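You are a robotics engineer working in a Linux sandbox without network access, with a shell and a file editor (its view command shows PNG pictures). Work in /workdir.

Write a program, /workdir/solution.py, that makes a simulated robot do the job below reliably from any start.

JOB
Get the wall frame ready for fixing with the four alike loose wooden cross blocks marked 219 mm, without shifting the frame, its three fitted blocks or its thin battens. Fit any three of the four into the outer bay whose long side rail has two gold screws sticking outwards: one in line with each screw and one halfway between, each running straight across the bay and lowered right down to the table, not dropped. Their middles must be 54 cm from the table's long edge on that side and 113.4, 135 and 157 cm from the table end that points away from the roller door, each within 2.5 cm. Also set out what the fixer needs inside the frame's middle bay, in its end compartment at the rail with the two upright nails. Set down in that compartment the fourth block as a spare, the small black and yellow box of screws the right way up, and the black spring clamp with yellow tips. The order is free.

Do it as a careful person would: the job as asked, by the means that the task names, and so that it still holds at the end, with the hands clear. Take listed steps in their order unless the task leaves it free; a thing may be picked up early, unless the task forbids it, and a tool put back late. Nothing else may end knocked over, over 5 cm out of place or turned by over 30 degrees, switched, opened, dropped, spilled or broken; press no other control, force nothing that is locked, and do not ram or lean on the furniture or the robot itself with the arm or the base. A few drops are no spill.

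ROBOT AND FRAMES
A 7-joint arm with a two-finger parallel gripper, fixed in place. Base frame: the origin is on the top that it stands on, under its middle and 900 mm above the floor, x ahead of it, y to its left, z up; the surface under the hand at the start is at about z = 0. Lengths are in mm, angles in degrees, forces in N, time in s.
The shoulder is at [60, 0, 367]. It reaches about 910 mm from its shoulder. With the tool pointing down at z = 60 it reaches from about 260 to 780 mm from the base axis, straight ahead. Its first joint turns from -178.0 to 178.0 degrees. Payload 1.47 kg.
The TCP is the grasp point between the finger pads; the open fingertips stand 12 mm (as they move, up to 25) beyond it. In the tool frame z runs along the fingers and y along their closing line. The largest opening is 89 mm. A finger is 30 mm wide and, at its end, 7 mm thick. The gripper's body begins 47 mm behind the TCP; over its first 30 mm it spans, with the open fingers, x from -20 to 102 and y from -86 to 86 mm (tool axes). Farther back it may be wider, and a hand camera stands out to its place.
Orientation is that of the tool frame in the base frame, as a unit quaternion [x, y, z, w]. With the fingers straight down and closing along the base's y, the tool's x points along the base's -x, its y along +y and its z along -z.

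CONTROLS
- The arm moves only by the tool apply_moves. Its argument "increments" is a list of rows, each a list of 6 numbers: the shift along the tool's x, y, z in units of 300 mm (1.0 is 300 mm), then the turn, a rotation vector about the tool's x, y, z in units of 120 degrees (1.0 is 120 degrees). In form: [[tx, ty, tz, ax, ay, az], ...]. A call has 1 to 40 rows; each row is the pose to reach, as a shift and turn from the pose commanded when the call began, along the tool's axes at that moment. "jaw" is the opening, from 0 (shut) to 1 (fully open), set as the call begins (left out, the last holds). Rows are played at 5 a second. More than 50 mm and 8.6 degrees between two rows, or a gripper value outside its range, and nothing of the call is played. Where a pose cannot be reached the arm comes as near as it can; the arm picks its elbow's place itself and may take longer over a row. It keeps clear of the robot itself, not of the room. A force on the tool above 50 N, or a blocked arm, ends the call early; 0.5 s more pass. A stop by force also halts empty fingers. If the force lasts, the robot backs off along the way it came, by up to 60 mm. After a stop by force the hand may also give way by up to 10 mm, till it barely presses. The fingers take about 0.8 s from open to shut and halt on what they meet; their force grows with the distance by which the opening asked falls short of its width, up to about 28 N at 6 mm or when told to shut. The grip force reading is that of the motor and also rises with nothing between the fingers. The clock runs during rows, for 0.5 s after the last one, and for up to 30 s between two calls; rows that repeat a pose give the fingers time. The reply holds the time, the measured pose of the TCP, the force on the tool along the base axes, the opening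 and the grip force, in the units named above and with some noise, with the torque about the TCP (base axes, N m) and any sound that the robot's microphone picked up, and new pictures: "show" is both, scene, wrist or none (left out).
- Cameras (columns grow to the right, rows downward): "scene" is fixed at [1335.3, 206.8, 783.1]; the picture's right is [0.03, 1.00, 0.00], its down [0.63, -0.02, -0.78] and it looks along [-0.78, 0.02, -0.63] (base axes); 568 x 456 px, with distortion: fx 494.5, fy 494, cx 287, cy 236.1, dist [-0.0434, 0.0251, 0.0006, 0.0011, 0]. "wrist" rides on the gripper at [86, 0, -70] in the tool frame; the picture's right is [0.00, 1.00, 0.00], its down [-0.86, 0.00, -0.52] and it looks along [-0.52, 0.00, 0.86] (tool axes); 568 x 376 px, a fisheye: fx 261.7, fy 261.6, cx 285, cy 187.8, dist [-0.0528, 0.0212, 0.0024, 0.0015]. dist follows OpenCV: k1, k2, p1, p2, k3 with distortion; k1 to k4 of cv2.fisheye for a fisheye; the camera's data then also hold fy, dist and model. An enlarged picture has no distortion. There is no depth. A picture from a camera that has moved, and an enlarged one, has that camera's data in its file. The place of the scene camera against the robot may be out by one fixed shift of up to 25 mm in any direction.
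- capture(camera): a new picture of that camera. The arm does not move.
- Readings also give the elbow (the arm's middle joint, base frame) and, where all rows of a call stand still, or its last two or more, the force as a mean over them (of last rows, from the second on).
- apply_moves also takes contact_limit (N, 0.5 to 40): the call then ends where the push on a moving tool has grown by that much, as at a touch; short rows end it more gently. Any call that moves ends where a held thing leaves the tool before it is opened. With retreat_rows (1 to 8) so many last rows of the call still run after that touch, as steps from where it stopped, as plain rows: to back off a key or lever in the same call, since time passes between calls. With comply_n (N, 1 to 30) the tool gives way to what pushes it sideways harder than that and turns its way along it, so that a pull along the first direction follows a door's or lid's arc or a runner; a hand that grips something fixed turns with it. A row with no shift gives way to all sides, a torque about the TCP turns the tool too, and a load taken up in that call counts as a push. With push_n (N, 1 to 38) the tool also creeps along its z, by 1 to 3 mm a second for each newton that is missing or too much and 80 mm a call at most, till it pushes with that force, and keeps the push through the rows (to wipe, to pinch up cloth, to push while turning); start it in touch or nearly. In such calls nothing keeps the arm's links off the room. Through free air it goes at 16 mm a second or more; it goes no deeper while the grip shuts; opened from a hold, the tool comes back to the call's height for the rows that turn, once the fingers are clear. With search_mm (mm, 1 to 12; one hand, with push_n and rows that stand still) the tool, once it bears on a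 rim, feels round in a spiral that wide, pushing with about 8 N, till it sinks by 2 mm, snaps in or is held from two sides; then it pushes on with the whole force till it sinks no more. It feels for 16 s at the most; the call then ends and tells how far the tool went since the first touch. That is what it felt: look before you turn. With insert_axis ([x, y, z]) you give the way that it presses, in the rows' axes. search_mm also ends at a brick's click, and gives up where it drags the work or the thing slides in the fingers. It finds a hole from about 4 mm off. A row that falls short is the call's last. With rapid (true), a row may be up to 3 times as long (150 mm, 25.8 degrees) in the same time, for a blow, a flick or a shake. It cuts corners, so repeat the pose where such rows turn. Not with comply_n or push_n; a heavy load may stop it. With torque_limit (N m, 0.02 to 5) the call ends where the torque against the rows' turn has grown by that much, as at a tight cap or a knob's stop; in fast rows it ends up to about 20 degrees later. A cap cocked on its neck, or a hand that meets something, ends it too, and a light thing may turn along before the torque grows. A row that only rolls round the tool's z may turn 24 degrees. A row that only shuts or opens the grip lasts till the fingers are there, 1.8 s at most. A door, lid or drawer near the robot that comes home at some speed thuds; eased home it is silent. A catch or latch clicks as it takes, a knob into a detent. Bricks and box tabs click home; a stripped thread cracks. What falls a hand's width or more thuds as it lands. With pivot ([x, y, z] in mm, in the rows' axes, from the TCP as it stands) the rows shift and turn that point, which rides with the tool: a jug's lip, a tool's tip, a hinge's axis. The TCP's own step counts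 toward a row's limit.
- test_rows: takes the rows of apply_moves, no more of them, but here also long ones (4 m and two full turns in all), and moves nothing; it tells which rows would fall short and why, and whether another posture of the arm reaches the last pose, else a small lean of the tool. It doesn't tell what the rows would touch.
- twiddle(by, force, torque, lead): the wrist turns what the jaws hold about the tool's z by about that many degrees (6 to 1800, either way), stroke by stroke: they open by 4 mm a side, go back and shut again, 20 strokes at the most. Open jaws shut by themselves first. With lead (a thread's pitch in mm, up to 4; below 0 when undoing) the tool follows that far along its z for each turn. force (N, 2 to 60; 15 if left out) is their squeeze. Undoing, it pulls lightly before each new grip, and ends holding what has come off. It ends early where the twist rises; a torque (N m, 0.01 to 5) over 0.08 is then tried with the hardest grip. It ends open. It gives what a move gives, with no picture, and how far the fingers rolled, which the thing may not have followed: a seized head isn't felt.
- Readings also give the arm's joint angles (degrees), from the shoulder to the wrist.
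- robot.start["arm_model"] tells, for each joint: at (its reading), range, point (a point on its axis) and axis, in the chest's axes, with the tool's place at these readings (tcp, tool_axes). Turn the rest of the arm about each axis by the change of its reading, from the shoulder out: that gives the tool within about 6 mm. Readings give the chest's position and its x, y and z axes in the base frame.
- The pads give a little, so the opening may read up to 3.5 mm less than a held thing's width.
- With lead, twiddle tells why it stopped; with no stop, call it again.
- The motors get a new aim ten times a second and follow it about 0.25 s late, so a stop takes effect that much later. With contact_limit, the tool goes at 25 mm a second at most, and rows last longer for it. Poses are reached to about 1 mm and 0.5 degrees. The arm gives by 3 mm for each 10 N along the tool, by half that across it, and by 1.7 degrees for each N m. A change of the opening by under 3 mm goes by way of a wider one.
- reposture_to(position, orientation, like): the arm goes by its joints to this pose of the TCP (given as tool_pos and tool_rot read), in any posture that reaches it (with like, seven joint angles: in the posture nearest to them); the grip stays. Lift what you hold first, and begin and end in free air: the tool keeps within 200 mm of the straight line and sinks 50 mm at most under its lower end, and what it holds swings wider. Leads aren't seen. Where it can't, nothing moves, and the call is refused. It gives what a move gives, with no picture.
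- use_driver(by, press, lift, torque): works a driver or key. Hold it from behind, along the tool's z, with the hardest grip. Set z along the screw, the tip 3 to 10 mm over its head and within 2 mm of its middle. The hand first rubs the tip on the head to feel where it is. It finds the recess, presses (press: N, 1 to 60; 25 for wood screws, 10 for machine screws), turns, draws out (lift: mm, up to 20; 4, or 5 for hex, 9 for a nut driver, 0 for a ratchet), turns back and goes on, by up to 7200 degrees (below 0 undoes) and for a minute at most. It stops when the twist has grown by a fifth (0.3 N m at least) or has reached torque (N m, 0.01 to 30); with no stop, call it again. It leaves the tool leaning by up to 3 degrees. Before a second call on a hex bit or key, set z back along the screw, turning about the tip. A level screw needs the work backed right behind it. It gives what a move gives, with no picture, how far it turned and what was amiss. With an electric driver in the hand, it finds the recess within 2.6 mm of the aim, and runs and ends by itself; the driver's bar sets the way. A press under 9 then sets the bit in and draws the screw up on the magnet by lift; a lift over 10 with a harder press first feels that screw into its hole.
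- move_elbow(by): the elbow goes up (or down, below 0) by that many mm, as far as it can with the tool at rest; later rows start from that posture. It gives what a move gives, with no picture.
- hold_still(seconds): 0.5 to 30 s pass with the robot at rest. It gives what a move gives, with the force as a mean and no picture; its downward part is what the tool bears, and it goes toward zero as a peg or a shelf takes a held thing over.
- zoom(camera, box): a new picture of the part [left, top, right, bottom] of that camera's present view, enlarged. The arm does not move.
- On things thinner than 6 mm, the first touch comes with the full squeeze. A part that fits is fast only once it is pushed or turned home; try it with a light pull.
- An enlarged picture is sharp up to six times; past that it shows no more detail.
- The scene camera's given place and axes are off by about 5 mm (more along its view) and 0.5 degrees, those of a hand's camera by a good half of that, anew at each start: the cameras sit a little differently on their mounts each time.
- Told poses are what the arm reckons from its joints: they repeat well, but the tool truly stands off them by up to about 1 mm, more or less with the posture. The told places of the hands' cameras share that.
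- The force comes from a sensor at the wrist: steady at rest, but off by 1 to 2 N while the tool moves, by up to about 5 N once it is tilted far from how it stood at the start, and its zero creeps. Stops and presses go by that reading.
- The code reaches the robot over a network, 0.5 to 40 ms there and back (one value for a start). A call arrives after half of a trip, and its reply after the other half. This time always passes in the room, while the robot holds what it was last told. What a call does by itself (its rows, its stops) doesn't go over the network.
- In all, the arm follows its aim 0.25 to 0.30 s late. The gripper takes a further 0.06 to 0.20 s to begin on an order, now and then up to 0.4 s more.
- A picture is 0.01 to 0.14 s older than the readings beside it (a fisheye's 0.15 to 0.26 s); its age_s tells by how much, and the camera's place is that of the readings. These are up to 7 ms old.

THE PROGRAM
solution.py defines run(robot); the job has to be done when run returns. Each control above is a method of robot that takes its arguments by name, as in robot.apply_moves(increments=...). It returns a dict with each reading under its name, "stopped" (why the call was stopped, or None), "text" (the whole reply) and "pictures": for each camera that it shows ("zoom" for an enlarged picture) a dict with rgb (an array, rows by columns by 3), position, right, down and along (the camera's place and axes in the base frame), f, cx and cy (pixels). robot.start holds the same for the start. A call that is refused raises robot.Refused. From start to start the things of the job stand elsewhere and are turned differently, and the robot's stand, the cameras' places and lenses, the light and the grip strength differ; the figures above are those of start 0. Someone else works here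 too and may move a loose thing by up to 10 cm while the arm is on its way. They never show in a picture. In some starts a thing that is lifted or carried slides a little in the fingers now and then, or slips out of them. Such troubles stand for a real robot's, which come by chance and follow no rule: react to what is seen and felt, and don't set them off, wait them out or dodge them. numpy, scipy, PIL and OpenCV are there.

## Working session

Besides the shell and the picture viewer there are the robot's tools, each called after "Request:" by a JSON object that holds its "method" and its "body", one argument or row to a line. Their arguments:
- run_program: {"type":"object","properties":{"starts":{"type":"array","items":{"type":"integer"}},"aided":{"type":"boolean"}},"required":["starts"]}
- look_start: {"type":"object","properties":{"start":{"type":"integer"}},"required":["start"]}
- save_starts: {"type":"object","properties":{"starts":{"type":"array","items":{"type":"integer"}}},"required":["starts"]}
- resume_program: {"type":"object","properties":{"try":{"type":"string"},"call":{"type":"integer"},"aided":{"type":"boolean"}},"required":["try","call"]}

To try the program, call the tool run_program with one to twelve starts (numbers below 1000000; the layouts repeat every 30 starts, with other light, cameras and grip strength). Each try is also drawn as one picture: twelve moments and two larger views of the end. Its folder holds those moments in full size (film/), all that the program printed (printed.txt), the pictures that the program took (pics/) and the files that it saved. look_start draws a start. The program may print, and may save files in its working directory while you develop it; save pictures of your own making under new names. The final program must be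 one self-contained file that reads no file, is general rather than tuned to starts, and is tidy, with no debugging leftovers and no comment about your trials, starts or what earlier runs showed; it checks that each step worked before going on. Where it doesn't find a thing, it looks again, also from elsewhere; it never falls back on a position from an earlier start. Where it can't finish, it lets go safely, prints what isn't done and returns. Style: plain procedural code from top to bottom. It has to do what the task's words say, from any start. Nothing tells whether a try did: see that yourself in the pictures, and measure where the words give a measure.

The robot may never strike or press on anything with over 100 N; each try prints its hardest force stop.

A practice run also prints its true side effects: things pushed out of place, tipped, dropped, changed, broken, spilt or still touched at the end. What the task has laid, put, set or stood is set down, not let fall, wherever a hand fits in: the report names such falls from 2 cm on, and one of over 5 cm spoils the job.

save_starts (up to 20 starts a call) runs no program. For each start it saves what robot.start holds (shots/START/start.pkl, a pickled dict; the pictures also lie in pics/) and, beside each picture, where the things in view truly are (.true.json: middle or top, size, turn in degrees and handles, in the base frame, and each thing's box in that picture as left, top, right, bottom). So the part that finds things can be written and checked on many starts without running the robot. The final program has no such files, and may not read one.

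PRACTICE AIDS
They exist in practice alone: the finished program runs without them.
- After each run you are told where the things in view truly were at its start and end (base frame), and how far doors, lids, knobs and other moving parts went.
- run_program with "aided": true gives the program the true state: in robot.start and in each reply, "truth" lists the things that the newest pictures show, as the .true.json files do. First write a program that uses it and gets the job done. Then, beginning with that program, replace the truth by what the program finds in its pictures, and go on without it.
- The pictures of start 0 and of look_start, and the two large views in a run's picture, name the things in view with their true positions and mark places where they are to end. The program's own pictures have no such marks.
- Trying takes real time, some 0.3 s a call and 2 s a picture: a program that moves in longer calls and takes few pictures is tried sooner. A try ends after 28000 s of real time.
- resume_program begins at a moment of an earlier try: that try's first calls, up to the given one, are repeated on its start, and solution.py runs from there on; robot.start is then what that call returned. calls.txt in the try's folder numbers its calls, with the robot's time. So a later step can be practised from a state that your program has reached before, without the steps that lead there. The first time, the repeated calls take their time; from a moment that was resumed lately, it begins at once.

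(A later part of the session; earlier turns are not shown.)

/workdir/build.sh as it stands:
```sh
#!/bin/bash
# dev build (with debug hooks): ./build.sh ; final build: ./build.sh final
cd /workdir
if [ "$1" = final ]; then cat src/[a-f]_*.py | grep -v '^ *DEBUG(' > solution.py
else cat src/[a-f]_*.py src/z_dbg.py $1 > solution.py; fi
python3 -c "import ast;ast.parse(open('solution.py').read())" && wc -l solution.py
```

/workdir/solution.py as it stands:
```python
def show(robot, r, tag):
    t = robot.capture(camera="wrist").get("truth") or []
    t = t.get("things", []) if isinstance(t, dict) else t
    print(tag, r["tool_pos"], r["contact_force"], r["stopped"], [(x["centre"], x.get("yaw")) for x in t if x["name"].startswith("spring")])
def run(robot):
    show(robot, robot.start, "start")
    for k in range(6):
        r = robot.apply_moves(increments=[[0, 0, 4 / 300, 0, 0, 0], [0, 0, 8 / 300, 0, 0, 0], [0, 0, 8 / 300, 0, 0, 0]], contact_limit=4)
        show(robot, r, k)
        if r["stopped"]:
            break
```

Request:
{"method": "resume_program", "body": {
  "try": "016_start494",
  "call": 183,
  "aided": true
}}

```text
start 494: the program ran to its end; ended at 338 s after 13 calls; force stops 0; side effects: spring clamp/arm is still touched; picture: runs/017_start494/film.png
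truly, at the start (base frame, mm): 219 mm wooden cross block middle [701.0, 42.0, 22.0], turned 0.0 degrees; far pencil-marked block position top [426.0, 670.0, 0.0], turned 0.0 degrees; 219 mm wooden cross block middle [561.0, -86.0, 22.0], turned 0.0 degrees; middle pencil-marked block position top [426.0, 450.0, 0.0], turned 0.0 degrees; 219 mm wooden cross block middle [646.0, -156.0, 22.0], turned 0.0 degrees; near pencil-marked block position top [426.0, 230.0, 0.0], turned 0.0 degrees; 219 mm wooden cross block middle [636.0, -213.0, 22.0], turned -9.0 degrees; middle frame bay top [665.0, 360.0, 0.0], turned 0.0 degrees; box of short wood screws middle [411.0, -244.0, 26.0], turned 162.0 degrees; spring clamp middle [387.0, -56.0, 12.0], turned -69.0 degrees; right case latch middle [135.0, 326.0, 79.0], turned to 0.0 degrees (shut 0.0, open 80.0); near started screw middle [282.0, 230.0, 26.0], slid to 4.0 (shut 0.0, open 47.0); tool case lid middle [37.0, 448.0, 111.0], turned to -0.0 degrees (shut 0.0, open 115.0); misplaced screw middle [410.0, 185.0, 64.0], turned 90.0 degrees; tool case handle middle [20.0, 336.0, 23.0], turned to -0.0 degrees (shut 0.0, open 95.0); tool case middle [36.0, 440.0, 36.0], turned -9.0 degrees
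truly, at the end (base frame, mm): 219 mm wooden cross block middle [426.0, 669.0, 22.0], turned 0.0 degrees; far pencil-marked block position top [426.0, 670.0, 0.0], turned 0.0 degrees; 219 mm wooden cross block middle [427.0, 450.0, 22.0], turned 0.0 degrees; middle pencil-marked block position top [426.0, 450.0, 0.0], turned 0.0 degrees; 219 mm wooden cross block middle [426.0, 235.0, 22.0], turned 0.0 degrees; near pencil-marked block position top [426.0, 230.0, 0.0], turned 0.0 degrees; 219 mm wooden cross block middle [701.0, 42.0, 22.0], turned 0.0 degrees; middle frame bay top [665.0, 360.0, 0.0], turned 0.0 degrees; box of short wood screws middle [682.0, 420.0, 26.0], turned 180.0 degrees; spring clamp middle [400.0, -1.0, 13.0], turned -31.0 degrees; wood screw middle [254.0, -32.0, 7.0], turned -70.0 degrees; wood screw middle [254.0, 17.0, 7.0], turned 101.0 degrees; wood screw middle [218.0, -32.0, 7.0], turned -56.0 degrees; wood screw middle [218.0, -11.0, 7.0], turned 135.0 degrees; wood screw middle [204.0, -41.0, 7.0], turned 114.0 degrees; screw tray middle [215.0, -10.0, 11.0], turned 0.0 degrees
truly, parts that move: right case latch turns from 0 (shut) to 80 (open) degrees: 0 at the start, 0 to 0 on the way, 0 at the end; near started screw slides from 0 (shut) to 47 (open) mm: 4 at the start, 4 to 4 on the way, 4 at the end; tool case lid turns from 0 (shut) to 115 (open) degrees: -0 at the start, -0 to -0 on the way, -0 at the end; tool case handle turns from 0 (shut) to 95 (open) degrees: -0 at the start, -0 to -0 on the way, -0 at the end; far started screw slides from 0 (shut) to 47 (open) mm: 4 at the start, 4 to 4 on the way, 4 at the end; clamp pad slides from 0 (shut) to 60 (open) mm: 0 at the start, 0 to 0 on the way, 0 at the end; clamp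 screw turns from 0 (shut) to 5400 (open) degrees: 0 at the start, 0 to 0 on the way, 0 at the end
start [373.9, -82.5, 86.7] [0.0, 0.0, 0.6] None [([387.0, -56.0, 12.0], -69.0)]
0 [374.2, -82.6, 78.2] [0.0, 0.1, 0.7] None [([387.0, -56.0, 12.0], -69.0)]
1 [374.0, -82.4, 70.2] [-0.1, -0.2, 0.6] None [([400.0, -1.0, 12.0], -31.0)]
2 [374.1, -82.3, 62.4] [0.0, -0.1, 0.7] None [([400.0, -1.0, 12.0], -31.0)]
3 [374.3, -82.6, 54.7] [0.0, -0.1, 0.5] None [([400.0, -1.0, 12.0], -31.0)]
4 [374.1, -82.5, 46.5] [0.0, -0.1, 0.6] None [([400.0, -1.0, 12.0], -31.0)]
5 [373.8, -82.6, 39.1] [0.1, -0.6, 1.4] None [([400.0, -1.0, 13.0], -31.0)]
```

```bash
cd /workdir && ./build.sh final && md5sum solution.py keep/final_016.py
```

```text
1212 solution.py
436f98ccebc75138f637cc1a02a3d070  solution.py
436f98ccebc75138f637cc1a02a3d070  keep/final_016.py
```

Request:
{"method": "run_program", "body": {
  "starts": [711,742,773,804,835,866,897,928,959,90006,450001,777000],
  "aided": false
}}

```text
start 711: the program ran to its end; ended at 423 s after 234 calls; force stops 0; side effects: none; picture: runs/018_start711/film.png
truly, at the start (base frame, mm): 219 mm wooden cross block middle [726.0, 71.0, 22.0], turned 0.0 degrees; far pencil-marked block position top [426.0, 670.0, 0.0], turned 0.0 degrees; 219 mm wooden cross block middle [582.0, -99.0, 22.0], turned 0.0 degrees; middle pencil-marked block position top [426.0, 450.0, 0.0], turned 0.0 degrees; 219 mm wooden cross block middle [682.0, -136.0, 22.0], turned 0.0 degrees; near pencil-marked block position top [426.0, 230.0, 0.0], turned 0.0 degrees; 219 mm wooden cross block middle [707.0, -180.0, 22.0], turned 2.0 degrees; middle frame bay top [665.0, 360.0, 0.0], turned 0.0 degrees; box of short wood screws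 middle [414.0, -252.0, 26.0], turned 100.0 degrees; spring clamp middle [368.0, -67.0, 12.0], turned 66.0 degrees; misplaced screw middle [410.0, 185.0, 64.0], turned 90.0 degrees; wood screw middle [254.0, -32.0, 7.0], turned -70.0 degrees; wood screw middle [254.0, 17.0, 7.0], turned 101.0 degrees; wood screw middle [218.0, -32.0, 7.0], turned -56.0 degrees; wood screw middle [218.0, -11.0, 7.0], turned 135.0 degrees; screw tray middle [215.0, -10.0, 11.0], turned 0.0 degrees
truly, at the end (base frame, mm): 219 mm wooden cross block middle [426.0, 668.0, 22.0], turned 0.0 degrees; far pencil-marked block position top [426.0, 670.0, 0.0], turned 0.0 degrees; 219 mm wooden cross block middle [427.0, 449.0, 22.0], turned 0.0 degrees; middle pencil-marked block position top [426.0, 450.0, 0.0], turned 0.0 degrees; 219 mm wooden cross block middle [427.0, 233.0, 22.0], turned 0.0 degrees; near pencil-marked block position top [426.0, 230.0, 0.0], turned 0.0 degrees; 219 mm wooden cross block middle [602.0, 339.0, 22.0], turned 90.0 degrees; middle frame bay top [665.0, 360.0, 0.0], turned 0.0 degrees; box of short wood screws middle [683.0, 419.0, 26.0], turned 180.0 degrees; spring clamp middle [669.0, 278.0, 12.0], turned 90.0 degrees; far started screw middle [282.0, 670.0, 26.0], slid to 4.0 (shut 0.0, open 47.0); right case latch middle [135.0, 326.0, 79.0], turned to 0.0 degrees (shut 0.0, open 80.0); 217 mm wooden cross block middle [665.0, 552.0, 22.0], turned 0.0 degrees; tool case lid middle [37.0, 448.0, 111.0], turned to -0.0 degrees (shut 0.0, open 115.0); thin wooden batten middle [426.0, 783.0, 6.0], turned 11.0 degrees; misplaced screw middle [410.0, 185.0, 64.0], turned 90.0 degrees
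truly, parts that move: left proud nail slides from 0 (shut) to 22 (open) mm: 0 at the start, 0 to 0 on the way, 0 at the end; right proud nail slides from 0 (shut) to 22 (open) mm: 0 at the start, 0 to 0 on the way, 0 at the end; right case latch turns from 0 (shut) to 80 (open) degrees: 0 at the start, 0 to 0 on the way, 0 at the end; far started screw slides from 0 (shut) to 47 (open) mm: 4 at the start, 4 to 4 on the way, 4 at the end; tool case lid turns from 0 (shut) to 115 (open) degrees: -0 at the start, -0 to -0 on the way, -0 at the end; left case latch turns from 0 (shut) to 80 (open) degrees: 0 at the start, 0 to 0 on the way, 0 at the end; near started screw slides from 0 (shut) to 47 (open) mm: 4 at the start, 4 to 4 on the way, 4 at the end; clamp pad slides from 0 (shut) to 60 (open) mm: 0 at the start, 0 to 0 on the way, 0 at the end
The job is done.

start 742: the program ran to its end; ended at 428 s after 233 calls; force stops 0; side effects: none; picture: runs/018_start742/film.png
truly, at the start (base frame, mm): 219 mm wooden cross block middle [689.0, 106.0, 22.0], turned 0.0 degrees; far pencil-marked block position top [426.0, 670.0, 0.0], turned 0.0 degrees; 219 mm wooden cross block middle [563.0, -101.0, 22.0], turned 0.0 degrees; middle pencil-marked block position top [426.0, 450.0, 0.0], turned 0.0 degrees; 219 mm wooden cross block middle [586.0, -165.0, 22.0], turned 0.0 degrees; near pencil-marked block position top [426.0, 230.0, 0.0], turned 0.0 degrees; 219 mm wooden cross block middle [620.0, -220.0, 22.0], turned 0.0 degrees; middle frame bay top [665.0, 360.0, 0.0], turned 0.0 degrees; box of short wood screws middle [409.0, -277.0, 26.0], turned -55.0 degrees; spring clamp middle [383.0, -92.0, 12.0], turned -79.0 degrees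; wood screw middle [254.0, -32.0, 7.0], turned -70.0 degrees; misplaced screw middle [410.0, 185.0, 64.0], turned 90.0 degrees; wood screw middle [254.0, 17.0, 7.0], turned 101.0 degrees; wood screw middle [218.0, -32.0, 7.0], turned -56.0 degrees; wood screw middle [218.0, -11.0, 7.0], turned 135.0 degrees; wood screw middle [204.0, -41.0, 7.0], turned 114.0 degrees
truly, at the end (base frame, mm): 219 mm wooden cross block middle [426.0, 668.0, 22.0], turned 0.0 degrees; far pencil-marked block position top [426.0, 670.0, 0.0], turned 0.0 degrees; 219 mm wooden cross block middle [427.0, 449.0, 22.0], turned 0.0 degrees; middle pencil-marked block position top [426.0, 450.0, 0.0], turned 0.0 degrees; 219 mm wooden cross block middle [427.0, 234.0, 22.0], turned 0.0 degrees; near pencil-marked block position top [426.0, 230.0, 0.0], turned 0.0 degrees; 219 mm wooden cross block middle [602.0, 339.0, 22.0], turned 90.0 degrees; middle frame bay top [665.0, 360.0, 0.0], turned 0.0 degrees; box of short wood screws middle [681.0, 418.0, 26.0], turned -1.0 degrees; spring clamp middle [715.0, 283.0, 12.0], turned -89.0 degrees; right case latch middle [135.0, 326.0, 79.0], turned to 0.0 degrees (shut 0.0, open 80.0); 217 mm wooden cross block middle [665.0, 552.0, 22.0], turned 0.0 degrees; tool case lid middle [37.0, 448.0, 111.0], turned to -0.0 degrees (shut 0.0, open 115.0); thin wooden batten middle [426.0, 783.0, 6.0], turned 11.0 degrees; misplaced screw middle [410.0, 184.0, 64.0], turned 90.0 degrees; near started screw middle [282.0, 230.0, 26.0], slid to 4.0 (shut 0.0, open 47.0)
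truly, parts that move: left proud nail slides from 0 (shut) to 22 (open) mm: 0 at the start, 0 to 0 on the way, 0 at the end; right proud nail slides from 0 (shut) to 22 (open) mm: 0 at the start, 0 to 0 on the way, 0 at the end; right case latch turns from 0 (shut) to 80 (open) degrees: 0 at the start, 0 to 0 on the way, 0 at the end; tool case lid turns from 0 (shut) to 115 (open) degrees: -0 at the start, -0 to -0 on the way, -0 at the end; far started screw slides from 0 (shut) to 47 (open) mm: 4 at the start, 4 to 4 on the way, 4 at the end; left case latch turns from 0 (shut) to 80 (open) degrees: 0 at the start, 0 to 0 on the way, 0 at the end; near started screw slides from 0 (shut) to 47 (open) mm: 4 at the start, 4 to 4 on the way, 4 at the end; clamp pad slides from 0 (shut) to 60 (open) mm: 0 at the start, 0 to 0 on the way, 0 at the end
The job is done.

start 773: the program ran to its end; ended at 426 s after 232 calls; force stops 0; side effects: none; picture: runs/018_start773/film.png
truly, at the start (base frame, mm): 219 mm wooden cross block middle [702.0, 67.0, 22.0], turned 0.0 degrees; far pencil-marked block position top [426.0, 670.0, 0.0], turned 0.0 degrees; 219 mm wooden cross block middle [543.0, -64.0, 22.0], turned 0.0 degrees; middle pencil-marked block position top [426.0, 450.0, 0.0], turned 0.0 degrees; 219 mm wooden cross block middle [715.0, -111.0, 22.0], turned 0.0 degrees; near pencil-marked block position top [426.0, 230.0, 0.0], turned 0.0 degrees; 219 mm wooden cross block middle [739.0, -215.0, 22.0], turned 152.0 degrees; middle frame bay top [665.0, 360.0, 0.0], turned 0.0 degrees; box of short wood screws middle [432.0, -279.0, 26.0], turned -107.0 degrees; spring clamp middle [379.0, -42.0, 12.0], turned -105.0 degrees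; sanding block middle [215.0, -320.0, 15.0], turned 85.0 degrees; wood screw middle [254.0, -32.0, 7.0], turned -70.0 degrees; glue bottle cap middle [220.0, -520.0, 164.0], turned -80.0 degrees; wood screw middle [204.0, -41.0, 7.0], turned 114.0 degrees; wood screw middle [218.0, -32.0, 7.0], turned -56.0 degrees; wood screw middle [192.0, -44.0, 7.0], turned -64.0 degrees
truly, at the end (base frame, mm): 219 mm wooden cross block middle [426.0, 667.0, 22.0], turned 0.0 degrees; far pencil-marked block position top [426.0, 670.0, 0.0], turned 0.0 degrees; 219 mm wooden cross block middle [427.0, 449.0, 22.0], turned 0.0 degrees; middle pencil-marked block position top [426.0, 450.0, 0.0], turned 0.0 degrees; 219 mm wooden cross block middle [427.0, 233.0, 22.0], turned 0.0 degrees; near pencil-marked block position top [426.0, 230.0, 0.0], turned 0.0 degrees; 219 mm wooden cross block middle [601.0, 339.0, 22.0], turned -90.0 degrees; middle frame bay top [665.0, 360.0, 0.0], turned 0.0 degrees; box of short wood screws middle [680.0, 418.0, 26.0], turned 0.0 degrees; spring clamp middle [714.0, 281.0, 12.0], turned -89.0 degrees; right case latch middle [135.0, 326.0, 79.0], turned to 0.0 degrees (shut 0.0, open 80.0); tool case lid middle [37.0, 448.0, 111.0], turned to -0.0 degrees (shut 0.0, open 115.0); 217 mm wooden cross block middle [665.0, 552.0, 22.0], turned 0.0 degrees; thin wooden batten middle [426.0, 783.0, 6.0], turned 11.0 degrees; near started screw middle [282.0, 230.0, 26.0], slid to 4.0 (shut 0.0, open 47.0); misplaced screw middle [410.0, 184.0, 64.0], turned 90.0 degrees
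truly, parts that move: left proud nail slides from 0 (shut) to 22 (open) mm: 0 at the start, 0 to 0 on the way, 0 at the end; right proud nail slides from 0 (shut) to 22 (open) mm: 0 at the start, 0 to 0 on the way, -0 at the end; right case latch turns from 0 (shut) to 80 (open) degrees: 0 at the start, 0 to 0 on the way, 0 at the end; tool case lid turns from 0 (shut) to 115 (open) degrees: -0 at the start, -0 to -0 on the way, -0 at the end; far started screw slides from 0 (shut) to 47 (open) mm: 4 at the start, 4 to 4 on the way, 4 at the end; left case latch turns from 0 (shut) to 80 (open) degrees: 0 at the start, 0 to 0 on the way, 0 at the end; near started screw slides from 0 (shut) to 47 (open) mm: 4 at the start, 4 to 4 on the way, 4 at the end; clamp pad slides from 0 (shut) to 60 (open) mm: 0 at the start, 0 to 0 on the way, 0 at the end
The job is done.

start 804: the program ran to its end; ended at 397 s after 222 calls; force stops 0; side effects: none; picture: runs/018_start804/film.png
truly, at the start (base frame, mm): 219 mm wooden cross block middle [737.0, 18.0, 22.0], turned 0.0 degrees; far pencil-marked block position top [426.0, 620.0, 0.0], turned 0.0 degrees; 219 mm wooden cross block middle [604.0, -109.0, 22.0], turned 0.0 degrees; middle pencil-marked block position top [426.0, 400.0, 0.0], turned 0.0 degrees; 219 mm wooden cross block middle [469.0, -170.0, 22.0], turned 0.0 degrees; near pencil-marked block position top [426.0, 180.0, 0.0], turned 0.0 degrees; 219 mm wooden cross block middle [646.0, -252.0, 22.0], turned -78.0 degrees; middle frame bay top [665.0, 310.0, 0.0], turned 0.0 degrees; box of short wood screws middle [420.0, -310.0, 26.0], turned 0.0 degrees; spring clamp middle [396.0, -70.0, 12.0], turned -122.0 degrees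; left proud nail middle [546.0, 120.0, 105.0], slid to 0.0 (shut 0.0, open 22.0); misplaced screw middle [410.0, 135.0, 64.0], turned 90.0 degrees; wood screw middle [254.0, -33.0, 7.0], turned 101.0 degrees; wood screw middle [254.0, -82.0, 7.0], turned -70.0 degrees; wood screw middle [218.0, -61.0, 7.0], turned 135.0 degrees; wood screw middle [216.0, -27.0, 7.0], turned -56.0 degrees
truly, at the end (base frame, mm): 219 mm wooden cross block middle [427.0, 619.0, 22.0], turned 0.0 degrees; far pencil-marked block position top [426.0, 620.0, 0.0], turned 0.0 degrees; 219 mm wooden cross block middle [427.0, 400.0, 22.0], turned 0.0 degrees; middle pencil-marked block position top [426.0, 400.0, 0.0], turned 0.0 degrees; 219 mm wooden cross block middle [426.0, 184.0, 22.0], turned 0.0 degrees; near pencil-marked block position top [426.0, 180.0, 0.0], turned 0.0 degrees; 219 mm wooden cross block middle [601.0, 289.0, 22.0], turned 90.0 degrees; middle frame bay top [665.0, 310.0, 0.0], turned 0.0 degrees; box of short wood screws middle [681.0, 370.0, 26.0], turned 0.0 degrees; spring clamp middle [713.0, 233.0, 12.0], turned -90.0 degrees; far started screw middle [282.0, 620.0, 26.0], slid to 4.0 (shut 0.0, open 47.0); thin wooden batten middle [426.0, 733.0, 6.0], turned 11.0 degrees; thin wooden batten middle [426.0, 757.0, 6.0], turned 12.0 degrees; 217 mm wooden cross block middle [665.0, 502.0, 22.0], turned 0.0 degrees; right case latch middle [135.0, 276.0, 79.0], turned to 0.0 degrees (shut 0.0, open 80.0); tool case lid middle [37.0, 398.0, 111.0], turned to -0.0 degrees (shut 0.0, open 115.0)
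truly, parts that move: left proud nail slides from 0 (shut) to 22 (open) mm: 0 at the start, 0 to 0 on the way, 0 at the end; right proud nail slides from 0 (shut) to 22 (open) mm: 0 at the start, 0 to 0 on the way, 0 at the end; right case latch turns from 0 (shut) to 80 (open) degrees: 0 at the start, 0 to 0 on the way, 0 at the end; far started screw slides from 0 (shut) to 47 (open) mm: 4 at the start, 4 to 4 on the way, 4 at the end; tool case lid turns from 0 (shut) to 115 (open) degrees: -0 at the start, -0 to -0 on the way, -0 at the end; left case latch turns from 0 (shut) to 80 (open) degrees: 0 at the start, 0 to 0 on the way, 0 at the end; near started screw slides from 0 (shut) to 47 (open) mm: 4 at the start, 4 to 4 on the way, 4 at the end; clamp screw turns from 0 (shut) to 5400 (open) degrees: 0 at the start, 0 to 0 on the way, 0 at the end
The job is done.

start 835: the program ran to its end; ended at 432 s after 233 calls; force stops 0; side effects: none; picture: runs/018_start835/film.png
truly, at the start (base frame, mm): 219 mm wooden cross block middle [584.0, 135.0, 22.0], turned 0.0 degrees; far pencil-marked block position top [426.0, 720.0, 0.0], turned 0.0 degrees; 219 mm wooden cross block middle [565.0, 14.0, 22.0], turned 0.0 degrees; middle pencil-marked block position top [426.0, 500.0, 0.0], turned 0.0 degrees; 219 mm wooden cross block middle [651.0, -91.0, 22.0], turned 0.0 degrees; near pencil-marked block position top [426.0, 280.0, 0.0], turned 0.0 degrees; 219 mm wooden cross block middle [673.0, -160.0, 22.0], turned 178.0 degrees; middle frame bay top [665.0, 410.0, 0.0], turned 0.0 degrees; box of short wood screws middle [396.0, -191.0, 26.0], turned 80.0 degrees; spring clamp middle [369.0, 37.0, 12.0], turned -101.0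 degrees; misplaced screw middle [410.0, 235.0, 64.0], turned 90.0 degrees; wood screw middle [254.0, 67.0, 7.0], turned 101.0 degrees; wood screw middle [254.0, 18.0, 7.0], turned -70.0 degrees; near started screw middle [282.0, 280.0, 26.0], slid to 4.0 (shut 0.0, open 47.0); wood screw middle [216.0, 73.0, 7.0], turned -56.0 degrees; wood screw middle [218.0, 39.0, 7.0], turned 135.0 degrees
truly, at the end (base frame, mm): 219 mm wooden cross block middle [426.0, 719.0, 22.0], turned 0.0 degrees; far pencil-marked block position top [426.0, 720.0, 0.0], turned 0.0 degrees; 219 mm wooden cross block middle [427.0, 501.0, 22.0], turned 0.0 degrees; middle pencil-marked block position top [426.0, 500.0, 0.0], turned 0.0 degrees; 219 mm wooden cross block middle [426.0, 285.0, 22.0], turned 180.0 degrees; near pencil-marked block position top [426.0, 280.0, 0.0], turned 0.0 degrees; 219 mm wooden cross block middle [601.0, 371.0, 22.0], turned 90.0 degrees; middle frame bay top [665.0, 410.0, 0.0], turned 0.0 degrees; box of short wood screws middle [682.0, 470.0, 26.0], turned -165.0 degrees; spring clamp middle [714.0, 333.0, 12.0], turned -90.0 degrees; far started screw middle [282.0, 720.0, 26.0], slid to 4.0 (shut 0.0, open 47.0); right case latch middle [135.0, 376.0, 79.0], turned to 0.0 degrees (shut 0.0, open 80.0); misplaced screw middle [410.0, 234.0, 64.0], turned 90.0 degrees; near started screw middle [282.0, 280.0, 26.0], slid to 4.0 (shut 0.0, open 47.0); tool case lid middle [37.0, 498.0, 111.0], turned to -0.0 degrees (shut 0.0, open 115.0); 217 mm wooden cross block middle [665.0, 602.0, 22.0], turned 0.0 degrees
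truly, parts that move: near started screw slides from 0 (shut) to 47 (open) mm: 4 at the start, 4 to 4 on the way, 4 at the end; left proud nail slides from 0 (shut) to 22 (open) mm: 0 at the start, 0 to 0 on the way, 0 at the end; right proud nail slides from 0 (shut) to 22 (open) mm: 0 at the start, 0 to 0 on the way, 0 at the end; right case latch turns from 0 (shut) to 80 (open) degrees: 0 at the start, 0 to 0 on the way, 0 at the end; far started screw slides from 0 (shut) to 47 (open) mm: 4 at the start, 4 to 4 on the way, 4 at the end; tool case lid turns from 0 (shut) to 115 (open) degrees: -0 at the start, -0 to -0 on the way, -0 at the end; left case latch turns from 0 (shut) to 80 (open) degrees: 0 at the start, 0 to 0 on the way, 0 at the end; clamp pad slides from 0 (shut) to 60 (open) mm: 0 at the start, 0 to 0 on the way, 0 at the end
The job is done.

start 866: the program ran to its end; ended at 401 s after 221 calls; force stops 0; side effects: none; picture: runs/018_start866/film.png
truly, at the start (base frame, mm): 219 mm wooden cross block middle [724.0, 60.0, 22.0], turned 0.0 degrees; far pencil-marked block position top [426.0, 620.0, 0.0], turned 0.0 degrees; 219 mm wooden cross block middle [621.0, -64.0, 22.0], turned 0.0 degrees; middle pencil-marked block position top [426.0, 400.0, 0.0], turned 0.0 degrees; 219 mm wooden cross block middle [665.0, -157.0, 22.0], turned 0.0 degrees; near pencil-marked block position top [426.0, 180.0, 0.0], turned 0.0 degrees; 219 mm wooden cross block middle [609.0, -264.0, 22.0], turned 171.0 degrees; middle frame bay top [665.0, 310.0, 0.0], turned 0.0 degrees; box of short wood screws middle [404.0, -297.0, 26.0], turned 49.0 degrees; spring clamp middle [389.0, -113.0, 12.0], turned 53.0 degrees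; misplaced screw middle [410.0, 135.0, 64.0], turned 90.0 degrees; wood screw middle [254.0, -82.0, 7.0], turned -70.0 degrees; wood screw middle [254.0, -33.0, 7.0], turned 101.0 degrees; wood screw middle [218.0, -61.0, 7.0], turned 135.0 degrees; wood screw middle [218.0, -82.0, 7.0], turned -56.0 degrees; screw tray middle [215.0, -60.0, 11.0], turned 0.0 degrees
truly, at the end (base frame, mm): 219 mm wooden cross block middle [427.0, 619.0, 22.0], turned 0.0 degrees; far pencil-marked block position top [426.0, 620.0, 0.0], turned 0.0 degrees; 219 mm wooden cross block middle [426.0, 399.0, 22.0], turned -180.0 degrees; middle pencil-marked block position top [426.0, 400.0, 0.0], turned 0.0 degrees; 219 mm wooden cross block middle [426.0, 183.0, 22.0], turned 0.0 degrees; near pencil-marked block position top [426.0, 180.0, 0.0], turned 0.0 degrees; 219 mm wooden cross block middle [601.0, 290.0, 22.0], turned 90.0 degrees; middle frame bay top [665.0, 310.0, 0.0], turned 0.0 degrees; box of short wood screws middle [681.0, 369.0, 26.0], turned 0.0 degrees; spring clamp middle [671.0, 227.0, 12.0], turned 90.0 degrees; thin wooden batten middle [426.0, 733.0, 6.0], turned 11.0 degrees; thin wooden batten middle [425.0, 757.0, 6.0], turned 12.0 degrees; 217 mm wooden cross block middle [665.0, 502.0, 22.0], turned 0.0 degrees; right case latch middle [135.0, 276.0, 79.0], turned to 0.0 degrees (shut 0.0, open 80.0); tool case lid middle [37.0, 398.0, 111.0], turned to -0.0 degrees (shut 0.0, open 115.0); thin wooden batten middle [665.0, 591.0, 6.0], turned -10.0 degrees
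truly, parts that move: left proud nail slides from 0 (shut) to 22 (open) mm: 0 at the start, 0 to 0 on the way, -0 at the end; right proud nail slides from 0 (shut) to 22 (open) mm: 0 at the start, 0 to 0 on the way, 0 at the end; right case latch turns from 0 (shut) to 80 (open) degrees: 0 at the start, 0 to 0 on the way, 0 at the end; far started screw slides from 0 (shut) to 47 (open) mm: 4 at the start, 4 to 4 on the way, 4 at the end; tool case lid turns from 0 (shut) to 115 (open) degrees: -0 at the start, -0 to -0 on the way, -0 at the end; tool case handle turns from 0 (shut) to 95 (open) degrees: -0 at the start, -0 to -0 on the way, -0 at the end; left case latch turns from 0 (shut) to 80 (open) degrees: 0 at the start, 0 to 0 on the way, 0 at the end; near started screw slides from 0 (shut) to 47 (open) mm: 4 at the start, 4 to 4 on the way, 4 at the end
The job is done.

start 897: the program ran to its end; ended at 422 s after 231 calls; force stops 0; side effects: none; picture: runs/018_start897/film.png
truly, at the start (base frame, mm): 219 mm wooden cross block middle [630.0, 161.0, 22.0], turned 0.0 degrees; far pencil-marked block position top [426.0, 720.0, 0.0], turned 0.0 degrees; 219 mm wooden cross block middle [591.0, -52.0, 22.0], turned 0.0 degrees; middle pencil-marked block position top [426.0, 500.0, 0.0], turned 0.0 degrees; 219 mm wooden cross block middle [668.0, -118.0, 22.0], turned 0.0 degrees; near pencil-marked block position top [426.0, 280.0, 0.0], turned 0.0 degrees; 219 mm wooden cross block middle [639.0, -183.0, 22.0], turned -7.0 degrees; middle frame bay top [665.0, 410.0, 0.0], turned 0.0 degrees; box of short wood screws middle [420.0, -210.0, 26.0], turned 0.0 degrees; spring clamp middle [377.0, -91.0, 12.0], turned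 170.0 degrees; sanding block middle [215.0, -270.0, 15.0], turned 85.0 degrees; wood screw middle [254.0, 18.0, 7.0], turned -70.0 degrees; left proud nail middle [546.0, 220.0, 105.0], slid to 0.0 (shut 0.0, open 22.0); paint brush middle [665.0, -465.0, 7.0], turned 35.0 degrees; wood screw middle [254.0, 67.0, 7.0], turned 101.0 degrees; wood screw middle [218.0, 18.0, 7.0], turned -56.0 degrees
truly, at the end (base frame, mm): 219 mm wooden cross block middle [426.0, 719.0, 22.0], turned 0.0 degrees; far pencil-marked block position top [426.0, 720.0, 0.0], turned 0.0 degrees; 219 mm wooden cross block middle [427.0, 500.0, 22.0], turned 0.0 degrees; middle pencil-marked block position top [426.0, 500.0, 0.0], turned 0.0 degrees; 219 mm wooden cross block middle [426.0, 283.0, 22.0], turned 0.0 degrees; near pencil-marked block position top [426.0, 280.0, 0.0], turned 0.0 degrees; 219 mm wooden cross block middle [602.0, 369.0, 22.0], turned 90.0 degrees; middle frame bay top [665.0, 410.0, 0.0], turned 0.0 degrees; box of short wood screws middle [681.0, 469.0, 26.0], turned 15.0 degrees; spring clamp middle [714.0, 333.0, 12.0], turned -90.0 degrees; far started screw middle [282.0, 720.0, 26.0], slid to 4.0 (shut 0.0, open 47.0); right case latch middle [135.0, 376.0, 79.0], turned to 0.0 degrees (shut 0.0, open 80.0); misplaced screw middle [410.0, 234.0, 64.0], turned 90.0 degrees; near started screw middle [282.0, 280.0, 26.0], slid to 4.0 (shut 0.0, open 47.0); tool case lid middle [37.0, 498.0, 111.0], turned to -0.0 degrees (shut 0.0, open 115.0); 217 mm wooden cross block middle [665.0, 602.0, 22.0], turned 0.0 degrees
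truly, parts that move: left proud nail slides from 0 (shut) to 22 (open) mm: 0 at the start, 0 to 0 on the way, 0 at the end; right proud nail slides from 0 (shut) to 22 (open) mm: 0 at the start, 0 to 0 on the way, 0 at the end; right case latch turns from 0 (shut) to 80 (open) degrees: 0 at the start, 0 to 0 on the way, 0 at the end; tool case lid turns from 0 (shut) to 115 (open) degrees: -0 at the start, -0 to -0 on the way, -0 at the end; far started screw slides from 0 (shut) to 47 (open) mm: 4 at the start, 4 to 4 on the way, 4 at the end; left case latch turns from 0 (shut) to 80 (open) degrees: 0 at the start, 0 to 0 on the way, 0 at the end; near started screw slides from 0 (shut) to 47 (open) mm: 4 at the start, 4 to 4 on the way, 4 at the end; clamp pad slides from 0 (shut) to 60 (open) mm: 0 at the start, 0 to 0 on the way, 0 at the end
The job is done.

start 928: the program ran to its end; ended at 423 s after 232 calls; force stops 0; side effects: none; picture: runs/018_start928/film.png
truly, at the start (base frame, mm): 219 mm wooden cross block middle [616.0, 152.0, 22.0], turned 0.0 degrees; far pencil-marked block position top [426.0, 720.0, 0.0], turned 0.0 degrees; 219 mm wooden cross block middle [576.0, -28.0, 22.0], turned 0.0 degrees; middle pencil-marked block position top [426.0, 500.0, 0.0], turned 0.0 degrees; 219 mm wooden cross block middle [581.0, -82.0, 22.0], turned 0.0 degrees; near pencil-marked block position top [426.0, 280.0, 0.0], turned 0.0 degrees; 219 mm wooden cross block middle [620.0, -170.0, 22.0], turned 0.0 degrees; middle frame bay top [665.0, 410.0, 0.0], turned 0.0 degrees; box of short wood screws middle [433.0, -198.0, 26.0], turned 16.0 degrees; spring clamp middle [375.0, 1.0, 12.0], turned -122.0 degrees;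 right case latch middle [135.0, 376.0, 79.0], turned to 0.0 degrees (shut 0.0, open 80.0); tool case lid middle [37.0, 498.0, 111.0], turned to -0.0 degrees (shut 0.0, open 115.0); near started screw middle [282.0, 280.0, 26.0], slid to 4.0 (shut 0.0, open 47.0); tool case middle [36.0, 490.0, 36.0], turned -9.0 degrees; tool case handle middle [20.0, 386.0, 23.0], turned to -0.0 degrees (shut 0.0, open 95.0); far started screw middle [282.0, 720.0, 26.0], slid to 4.0 (shut 0.0, open 47.0)
truly, at the end (base frame, mm): 219 mm wooden cross block middle [426.0, 720.0, 22.0], turned 0.0 degrees; far pencil-marked block position top [426.0, 720.0, 0.0], turned 0.0 degrees; 219 mm wooden cross block middle [427.0, 501.0, 22.0], turned 0.0 degrees; middle pencil-marked block position top [426.0, 500.0, 0.0], turned 0.0 degrees; 219 mm wooden cross block middle [427.0, 285.0, 22.0], turned 0.0 degrees; near pencil-marked block position top [426.0, 280.0, 0.0], turned 0.0 degrees; 219 mm wooden cross block middle [604.0, 369.0, 22.0], turned 90.0 degrees; middle frame bay top [665.0, 410.0, 0.0], turned 0.0 degrees; box of short wood screws middle [682.0, 469.0, 26.0], turned 15.0 degrees; spring clamp middle [715.0, 331.0, 12.0], turned -90.0 degrees; far started screw middle [282.0, 720.0, 26.0], slid to 4.0 (shut 0.0, open 47.0); right case latch middle [135.0, 376.0, 79.0], turned to 0.0 degrees (shut 0.0, open 80.0); misplaced screw middle [410.0, 234.0, 64.0], turned 90.0 degrees; near started screw middle [282.0, 280.0, 26.0], slid to 4.0 (shut 0.0, open 47.0); tool case lid middle [37.0, 498.0, 111.0], turned to -0.0 degrees (shut 0.0, open 115.0); 217 mm wooden cross block middle [665.0, 602.0, 22.0], turned 0.0 degrees
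truly, parts that move: right case latch turns from 0 (shut) to 80 (open) degrees: 0 at the start, 0 to 0 on the way, 0 at the end; tool case lid turns from 0 (shut) to 115 (open) degrees: -0 at the start, -0 to -0 on the way, -0 at the end; near started screw slides from 0 (shut) to 47 (open) mm: 4 at the start, 4 to 4 on the way, 4 at the end; tool case handle turns from 0 (shut) to 95 (open) degrees: -0 at the start, -0 to -0 on the way, -0 at the end; far started screw slides from 0 (shut) to 47 (open) mm: 4 at the start, 4 to 4 on the way, 4 at the end; left proud nail slides from 0 (shut) to 22 (open) mm: 0 at the start, 0 to 0 on the way, 0 at the end; right proud nail slides from 0 (shut) to 22 (open) mm: 0 at the start, 0 to 0 on the way, -0 at the end; left case latch turns from 0 (shut) to 80 (open) degrees: 0 at the start, 0 to 0 on the way, 0 at the end
The job is done.

start 959: the program ran to its end; ended at 463 s after 258 calls; force stops 0; side effects: none; picture: runs/018_start959/film.png
truly, at the start (base frame, mm): 219 mm wooden cross block middle [707.0, 57.0, 22.0], turned 0.0 degrees; far pencil-marked block position top [426.0, 670.0, 0.0], turned 0.0 degrees; 219 mm wooden cross block middle [619.0, -9.0, 22.0], turned 0.0 degrees; middle pencil-marked block position top [426.0, 450.0, 0.0], turned 0.0 degrees; 219 mm wooden cross block middle [625.0, -177.0, 22.0], turned 0.0 degrees; near pencil-marked block position top [426.0, 230.0, 0.0], turned 0.0 degrees; 219 mm wooden cross block middle [706.0, -241.0, 22.0], turned -14.0 degrees; middle frame bay top [665.0, 360.0, 0.0], turned 0.0 degrees; box of short wood screws middle [420.0, -260.0, 26.0], turned 0.0 degrees; spring clamp middle [383.0, -21.0, 12.0], turned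 4.0 degrees; right case latch middle [135.0, 326.0, 79.0], turned to 0.0 degrees (shut 0.0, open 80.0); near started screw middle [282.0, 230.0, 26.0], slid to 4.0 (shut 0.0, open 47.0); tool case lid middle [37.0, 448.0, 111.0], turned to -0.0 degrees (shut 0.0, open 115.0); tool case middle [36.0, 440.0, 36.0], turned -9.0 degrees; tool case handle middle [20.0, 336.0, 23.0], turned to -0.0 degrees (shut 0.0, open 95.0); far started screw middle [282.0, 670.0, 26.0], slid to 4.0 (shut 0.0, open 47.0)
truly, at the end (base frame, mm): 219 mm wooden cross block middle [426.0, 668.0, 22.0], turned 0.0 degrees; far pencil-marked block position top [426.0, 670.0, 0.0], turned 0.0 degrees; 219 mm wooden cross block middle [427.0, 450.0, 22.0], turned 0.0 degrees; middle pencil-marked block position top [426.0, 450.0, 0.0], turned 0.0 degrees; 219 mm wooden cross block middle [426.0, 234.0, 22.0], turned 0.0 degrees; near pencil-marked block position top [426.0, 230.0, 0.0], turned 0.0 degrees; 219 mm wooden cross block middle [602.0, 339.0, 22.0], turned 90.0 degrees; middle frame bay top [665.0, 360.0, 0.0], turned 0.0 degrees; box of short wood screws middle [681.0, 420.0, 26.0], turned 0.0 degrees; spring clamp middle [671.0, 279.0, 12.0], turned 91.0 degrees; far started screw middle [282.0, 670.0, 26.0], slid to 4.0 (shut 0.0, open 47.0); right case latch middle [135.0, 326.0, 79.0], turned to 0.0 degrees (shut 0.0, open 80.0); tool case lid middle [37.0, 448.0, 111.0], turned to -0.0 degrees (shut 0.0, open 115.0); 217 mm wooden cross block middle [665.0, 552.0, 22.0], turned 0.0 degrees; thin wooden batten middle [426.0, 783.0, 6.0], turned 11.0 degrees; near started screw middle [282.0, 230.0, 26.0], slid to 4.0 (shut 0.0, open 47.0)
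truly, parts that move: right case latch turns from 0 (shut) to 80 (open) degrees: 0 at the start, 0 to 0 on the way, 0 at the end; near started screw slides from 0 (shut) to 47 (open) mm: 4 at the start, 4 to 4 on the way, 4 at the end; tool case lid turns from 0 (shut) to 115 (open) degrees: -0 at the start, -0 to -0 on the way, -0 at the end; tool case handle turns from 0 (shut) to 95 (open) degrees: -0 at the start, -0 to -0 on the way, -0 at the end; far started screw slides from 0 (shut) to 47 (open) mm: 4 at the start, 4 to 4 on the way, 4 at the end; left proud nail slides from 0 (shut) to 22 (open) mm: 0 at the start, 0 to 0 on the way, 0 at the end; right proud nail slides from 0 (shut) to 22 (open) mm: 0 at the start, 0 to 0 on the way, -0 at the end; clamp pad slides from 0 (shut) to 60 (open) mm: 0 at the start, 0 to 0 on the way, 0 at the end
The job is done.

start 90006: the program ran to its end; ended at 401 s after 221 calls; force stops 0; side effects: none; picture: runs/018_start90006/film.png
truly, at the start (base frame, mm): 219 mm wooden cross block middle [709.0, 80.0, 22.0], turned 0.0 degrees; far pencil-marked block position top [426.0, 620.0, 0.0], turned 0.0 degrees; 219 mm wooden cross block middle [629.0, -109.0, 22.0], turned 0.0 degrees; middle pencil-marked block position top [426.0, 400.0, 0.0], turned 0.0 degrees; 219 mm wooden cross block middle [620.0, -180.0, 22.0], turned 0.0 degrees; near pencil-marked block position top [426.0, 180.0, 0.0], turned 0.0 degrees; 219 mm wooden cross block middle [661.0, -285.0, 22.0], turned -42.0 degrees; middle frame bay top [665.0, 310.0, 0.0], turned 0.0 degrees; box of short wood screws middle [420.0, -310.0, 26.0], turned 0.0 degrees; spring clamp middle [395.0, -162.0, 12.0], turned -70.0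 degrees; misplaced screw middle [410.0, 135.0, 64.0], turned 90.0 degrees; near started screw middle [282.0, 180.0, 26.0], slid to 4.0 (shut 0.0, open 47.0); right case latch middle [135.0, 276.0, 79.0], turned to 0.0 degrees (shut 0.0, open 80.0); wood screw middle [254.0, -33.0, 7.0], turned 101.0 degrees; wood screw middle [216.0, -27.0, 7.0], turned -56.0 degrees; wood screw middle [254.0, -82.0, 7.0], turned -70.0 degrees
truly, at the end (base frame, mm): 219 mm wooden cross block middle [427.0, 621.0, 22.0], turned 0.0 degrees; far pencil-marked block position top [426.0, 620.0, 0.0], turned 0.0 degrees; 219 mm wooden cross block middle [426.0, 401.0, 22.0], turned 0.0 degrees; middle pencil-marked block position top [426.0, 400.0, 0.0], turned 0.0 degrees; 219 mm wooden cross block middle [427.0, 186.0, 22.0], turned 0.0 degrees; near pencil-marked block position top [426.0, 180.0, 0.0], turned 0.0 degrees; 219 mm wooden cross block middle [600.0, 289.0, 22.0], turned 90.0 degrees; middle frame bay top [665.0, 310.0, 0.0], turned 0.0 degrees; box of short wood screws middle [680.0, 370.0, 26.0], turned 0.0 degrees; spring clamp middle [670.0, 229.0, 12.0], turned 90.0 degrees; thin wooden batten middle [426.0, 733.0, 6.0], turned 11.0 degrees; thin wooden batten middle [426.0, 757.0, 6.0], turned 12.0 degrees; 217 mm wooden cross block middle [665.0, 502.0, 22.0], turned 0.0 degrees; right case latch middle [135.0, 276.0, 79.0], turned to 0.0 degrees (shut 0.0, open 80.0); tool case lid middle [37.0, 398.0, 111.0], turned to -0.0 degrees (shut 0.0, open 115.0); thin wooden batten middle [665.0, 591.0, 6.0], turned -10.0 degrees
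truly, parts that move: near started screw slides from 0 (shut) to 47 (open) mm: 4 at the start, 4 to 4 on the way, 4 at the end; right case latch turns from 0 (shut) to 80 (open) degrees: 0 at the start, 0 to 0 on the way, 0 at the end; right proud nail slides from 0 (shut) to 22 (open) mm: 0 at the start, 0 to 0 on the way, 0 at the end; left proud nail slides from 0 (shut) to 22 (open) mm: 0 at the start, 0 to 0 on the way, 0 at the end; tool case lid turns from 0 (shut) to 115 (open) degrees: -0 at the start, -0 to -0 on the way, -0 at the end; tool case handle turns from 0 (shut) to 95 (open) degrees: -0 at the start, -0 to -0 on the way, -0 at the end; far started screw slides from 0 (shut) to 47 (open) mm: 4 at the start, 4 to 4 on the way, 4 at the end; clamp pad slides from 0 (shut) to 60 (open) mm: 0 at the start, 0 to 0 on the way, 0 at the end
The job is done.

start 450001: the program ran to its end; ended at 430 s after 232 calls; force stops 0; side effects: none; picture: runs/018_start450001/film.png
truly, at the start (base frame, mm): 219 mm wooden cross block middle [721.0, 100.0, 22.0], turned 0.0 degrees; far pencil-marked block position top [426.0, 670.0, 0.0], turned 0.0 degrees; 219 mm wooden cross block middle [553.0, -45.0, 22.0], turned 0.0 degrees; middle pencil-marked block position top [426.0, 450.0, 0.0], turned 0.0 degrees; 219 mm wooden cross block middle [639.0, -79.0, 22.0], turned 0.0 degrees; near pencil-marked block position top [426.0, 230.0, 0.0], turned 0.0 degrees; 219 mm wooden cross block middle [682.0, -187.0, 22.0], turned 144.0 degrees; middle frame bay top [665.0, 360.0, 0.0], turned 0.0 degrees; box of short wood screws middle [396.0, -258.0, 26.0], turned -50.0 degrees; spring clamp middle [375.0, -56.0, 12.0], turned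 -66.0 degrees; wood screw middle [254.0, -32.0, 7.0], turned -70.0 degrees; wood screw middle [254.0, 17.0, 7.0], turned 101.0 degrees; wood screw middle [218.0, -32.0, 7.0], turned -56.0 degrees; wood screw middle [204.0, -41.0, 7.0], turned 114.0 degrees; wood screw middle [218.0, -11.0, 7.0], turned 135.0 degrees; sanding block middle [215.0, -320.0, 15.0], turned 85.0 degrees
truly, at the end (base frame, mm): 219 mm wooden cross block middle [426.0, 668.0, 22.0], turned 180.0 degrees; far pencil-marked block position top [426.0, 670.0, 0.0], turned 0.0 degrees; 219 mm wooden cross block middle [427.0, 449.0, 22.0], turned 0.0 degrees; middle pencil-marked block position top [426.0, 450.0, 0.0], turned 0.0 degrees; 219 mm wooden cross block middle [427.0, 234.0, 22.0], turned 0.0 degrees; near pencil-marked block position top [426.0, 230.0, 0.0], turned 0.0 degrees; 219 mm wooden cross block middle [603.0, 339.0, 22.0], turned 90.0 degrees; middle frame bay top [665.0, 360.0, 0.0], turned 0.0 degrees; box of short wood screws middle [681.0, 419.0, 26.0], turned 0.0 degrees; spring clamp middle [715.0, 281.0, 12.0], turned -90.0 degrees; right case latch middle [135.0, 326.0, 79.0], turned to 0.0 degrees (shut 0.0, open 80.0); 217 mm wooden cross block middle [665.0, 552.0, 22.0], turned 0.0 degrees; tool case lid middle [37.0, 448.0, 111.0], turned to -0.0 degrees (shut 0.0, open 115.0); thin wooden batten middle [426.0, 783.0, 6.0], turned 11.0 degrees; near started screw middle [282.0, 230.0, 26.0], slid to 4.0 (shut 0.0, open 47.0); misplaced screw middle [410.0, 184.0, 64.0], turned 90.0 degrees
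truly, parts that move: left proud nail slides from 0 (shut) to 22 (open) mm: 0 at the start, 0 to 0 on the way, 0 at the end; right proud nail slides from 0 (shut) to 22 (open) mm: 0 at the start, 0 to 0 on the way, -0 at the end; right case latch turns from 0 (shut) to 80 (open) degrees: 0 at the start, 0 to 0 on the way, 0 at the end; far started screw slides from 0 (shut) to 47 (open) mm: 4 at the start, 4 to 4 on the way, 4 at the end; tool case lid turns from 0 (shut) to 115 (open) degrees: -0 at the start, -0 to -0 on the way, -0 at the end; tool case handle turns from 0 (shut) to 95 (open) degrees: -0 at the start, -0 to -0 on the way, -0 at the end; left case latch turns from 0 (shut) to 80 (open) degrees: 0 at the start, 0 to 0 on the way, 0 at the end; near started screw slides from 0 (shut) to 47 (open) mm: 4 at the start, 4 to 4 on the way, 4 at the end
The job is done.

start 777000: the program ran to its end; ended at 417 s after 230 calls; force stops 0; side effects: none; picture: runs/018_start777000/film.png
truly, at the start (base frame, mm): 219 mm wooden cross block middle [697.0, 136.0, 22.0], turned 0.0 degrees; far pencil-marked block position top [426.0, 720.0, 0.0], turned 0.0 degrees; 219 mm wooden cross block middle [605.0, -2.0, 22.0], turned 0.0 degrees; middle pencil-marked block position top [426.0, 500.0, 0.0], turned 0.0 degrees; 219 mm wooden cross block middle [478.0, -124.0, 22.0], turned 0.0 degrees; near pencil-marked block position top [426.0, 280.0, 0.0], turned 0.0 degrees; 219 mm wooden cross block middle [620.0, -188.0, 22.0], turned -17.0 degrees; middle frame bay top [665.0, 410.0, 0.0], turned 0.0 degrees; box of short wood screws middle [420.0, -210.0, 26.0], turned 0.0 degrees; spring clamp middle [401.0, 43.0, 12.0],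 turned 165.0 degrees; right case latch middle [135.0, 376.0, 79.0], turned to 0.0 degrees (shut 0.0, open 80.0); tool case lid middle [37.0, 498.0, 111.0], turned to -0.0 degrees (shut 0.0, open 115.0); near started screw middle [282.0, 280.0, 26.0], slid to 4.0 (shut 0.0, open 47.0); tool case middle [36.0, 490.0, 36.0], turned -9.0 degrees; tool case handle middle [20.0, 386.0, 23.0], turned to -0.0 degrees (shut 0.0, open 95.0); left case latch middle [-93.0, 412.0, 79.0], turned to 0.0 degrees (shut 0.0, open 80.0)
truly, at the end (base frame, mm): 219 mm wooden cross block middle [426.0, 719.0, 22.0], turned 0.0 degrees; far pencil-marked block position top [426.0, 720.0, 0.0], turned 0.0 degrees; 219 mm wooden cross block middle [427.0, 501.0, 22.0], turned 0.0 degrees; middle pencil-marked block position top [426.0, 500.0, 0.0], turned 0.0 degrees; 219 mm wooden cross block middle [426.0, 284.0, 22.0], turned 0.0 degrees; near pencil-marked block position top [426.0, 280.0, 0.0], turned 0.0 degrees; 219 mm wooden cross block middle [600.0, 371.0, 22.0], turned 90.0 degrees; middle frame bay top [665.0, 410.0, 0.0], turned 0.0 degrees; box of short wood screws middle [681.0, 469.0, 26.0], turned 15.0 degrees; spring clamp middle [714.0, 333.0, 12.0], turned -90.0 degrees; far started screw middle [282.0, 720.0, 26.0], slid to 4.0 (shut 0.0, open 47.0); right case latch middle [135.0, 376.0, 79.0], turned to 0.0 degrees (shut 0.0, open 80.0); misplaced screw middle [410.0, 235.0, 64.0], turned 90.0 degrees; near started screw middle [282.0, 280.0, 26.0], slid to 4.0 (shut 0.0, open 47.0); tool case lid middle [37.0, 498.0, 111.0], turned to -0.0 degrees (shut 0.0, open 115.0); 217 mm wooden cross block middle [665.0, 602.0, 22.0], turned 0.0 degrees
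truly, parts that move: right case latch turns from 0 (shut) to 80 (open) degrees: 0 at the start, 0 to 0 on the way, 0 at the end; tool case lid turns from 0 (shut) to 115 (open) degrees: -0 at the start, -0 to -0 on the way, -0 at the end; near started screw slides from 0 (shut) to 47 (open) mm: 4 at the start, 4 to 4 on the way, 4 at the end; tool case handle turns from 0 (shut) to 95 (open) degrees: -0 at the start, -0 to -0 on the way, -0 at the end; left case latch turns from 0 (shut) to 80 (open) degrees: 0 at the start, 0 to 0 on the way, 0 at the end; left proud nail slides from 0 (shut) to 22 (open) mm: 0 at the start, 0 to 0 on the way, -0 at the end; right proud nail slides from 0 (shut) to 22 (open) mm: 0 at the start, 0 to 0 on the way, 0 at the end; far started screw slides from 0 (shut) to 47 (open) mm: 4 at the start, 4 to 4 on the way, 4 at the end
The job is done.
```

```bash
cd /workdir
for d in runs/016_* runs/018_*; do echo -n "$(basename $d | cut -d_ -f2): $(grep -c capture $d/calls.txt)/$(grep -c reposture $d/calls.txt)  "; done; echo
python3 - <<'E'
L=open('/workdir/runs/018_start959/calls.txt').read().splitlines()
print(' '.join(l.split()[0]+':'+l.split()[-1][:3] for l in L[155:225]))
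import glob,json
for f in sorted(glob.glob('/workdir/runs/018_start959/pics/*_wrist.json'))[-26:-8]:
    print(f[-14:-5],json.load(open(f))['position'],end='; ')
E
```

```text
start339: 41/30  start370: 41/30  start401: 41/30  start432: 41/30  start463: 41/30  start494: 49/37  start525: 40/29  start556: 41/30  start587: 40/29  start618: 40/29  start649: 41/30  start680: 41/30  start450001: 41/30  start711: 42/31  start742: 41/30  start773: 41/30  start777000: 41/30  start804: 40/29  start835: 41/30  start866: 40/29  start897: 41/30  start90006: 40/29  start928: 41/30  start959: 49/37  
156:rep 157:hol 158:app 159:app 160:app 161:app 162:app 163:cap 164:rep 165:hol 166:cap 167:app 168:cap 169:app 170:app 171:hol 172:app 173:rep 174:hol 175:app 176:app 177:app 178:app 179:app 180:cap 181:rep 182:hol 183:cap 184:app 185:cap 186:app 187:app 188:app 189:rep 190:hol 191:cap 192:rep 193:hol 194:cap 195:rep 196:hol 197:cap 198:rep 199:hol 200:cap 201:rep 202:hol 203:cap 204:rep 205:hol 206:cap 207:rep 208:hol 209:cap 210:app 211:cap 212:app 213:app 214:hol 215:app 216:rep 217:hol 218:app 219:app 220:app 221:app 222:app 223:cap 224:rep 225:hol
164_wrist [501.6, 305.8, 170.6]; 184_wrist [514.0, 284.4, 269.0]; 194_wrist [428.1, 354.1, 249.4]; 198_wrist [469.2, -261.9, 294.8]; 200_wrist [466.4, -262.9, 197.1]; 213_wrist [729.9, 418.9, 295.5]; 217_wrist [475.7, -37.3, 271.2]; 219_wrist [475.5, -38.4, 172.8]; 225_wrist [601.2, -200.5, 400.7]; 228_wrist [500.8, -99.9, 380.2]; 232_wrist [621.1, 50.0, 400.2]; 235_wrist [481.0, 220.0, 400.3]; 238_wrist [561.2, 430.1, 400.2]; 241_wrist [401.2, 580.4, 400.2]; 245_wrist [464.9, -112.6, 281.8]; 247_wrist [464.4, -112.9, 183.8]; 260_wrist [691.4, 352.3, 276.5]; 263_wrist [712.7, -177.8, 269.1]; 
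```

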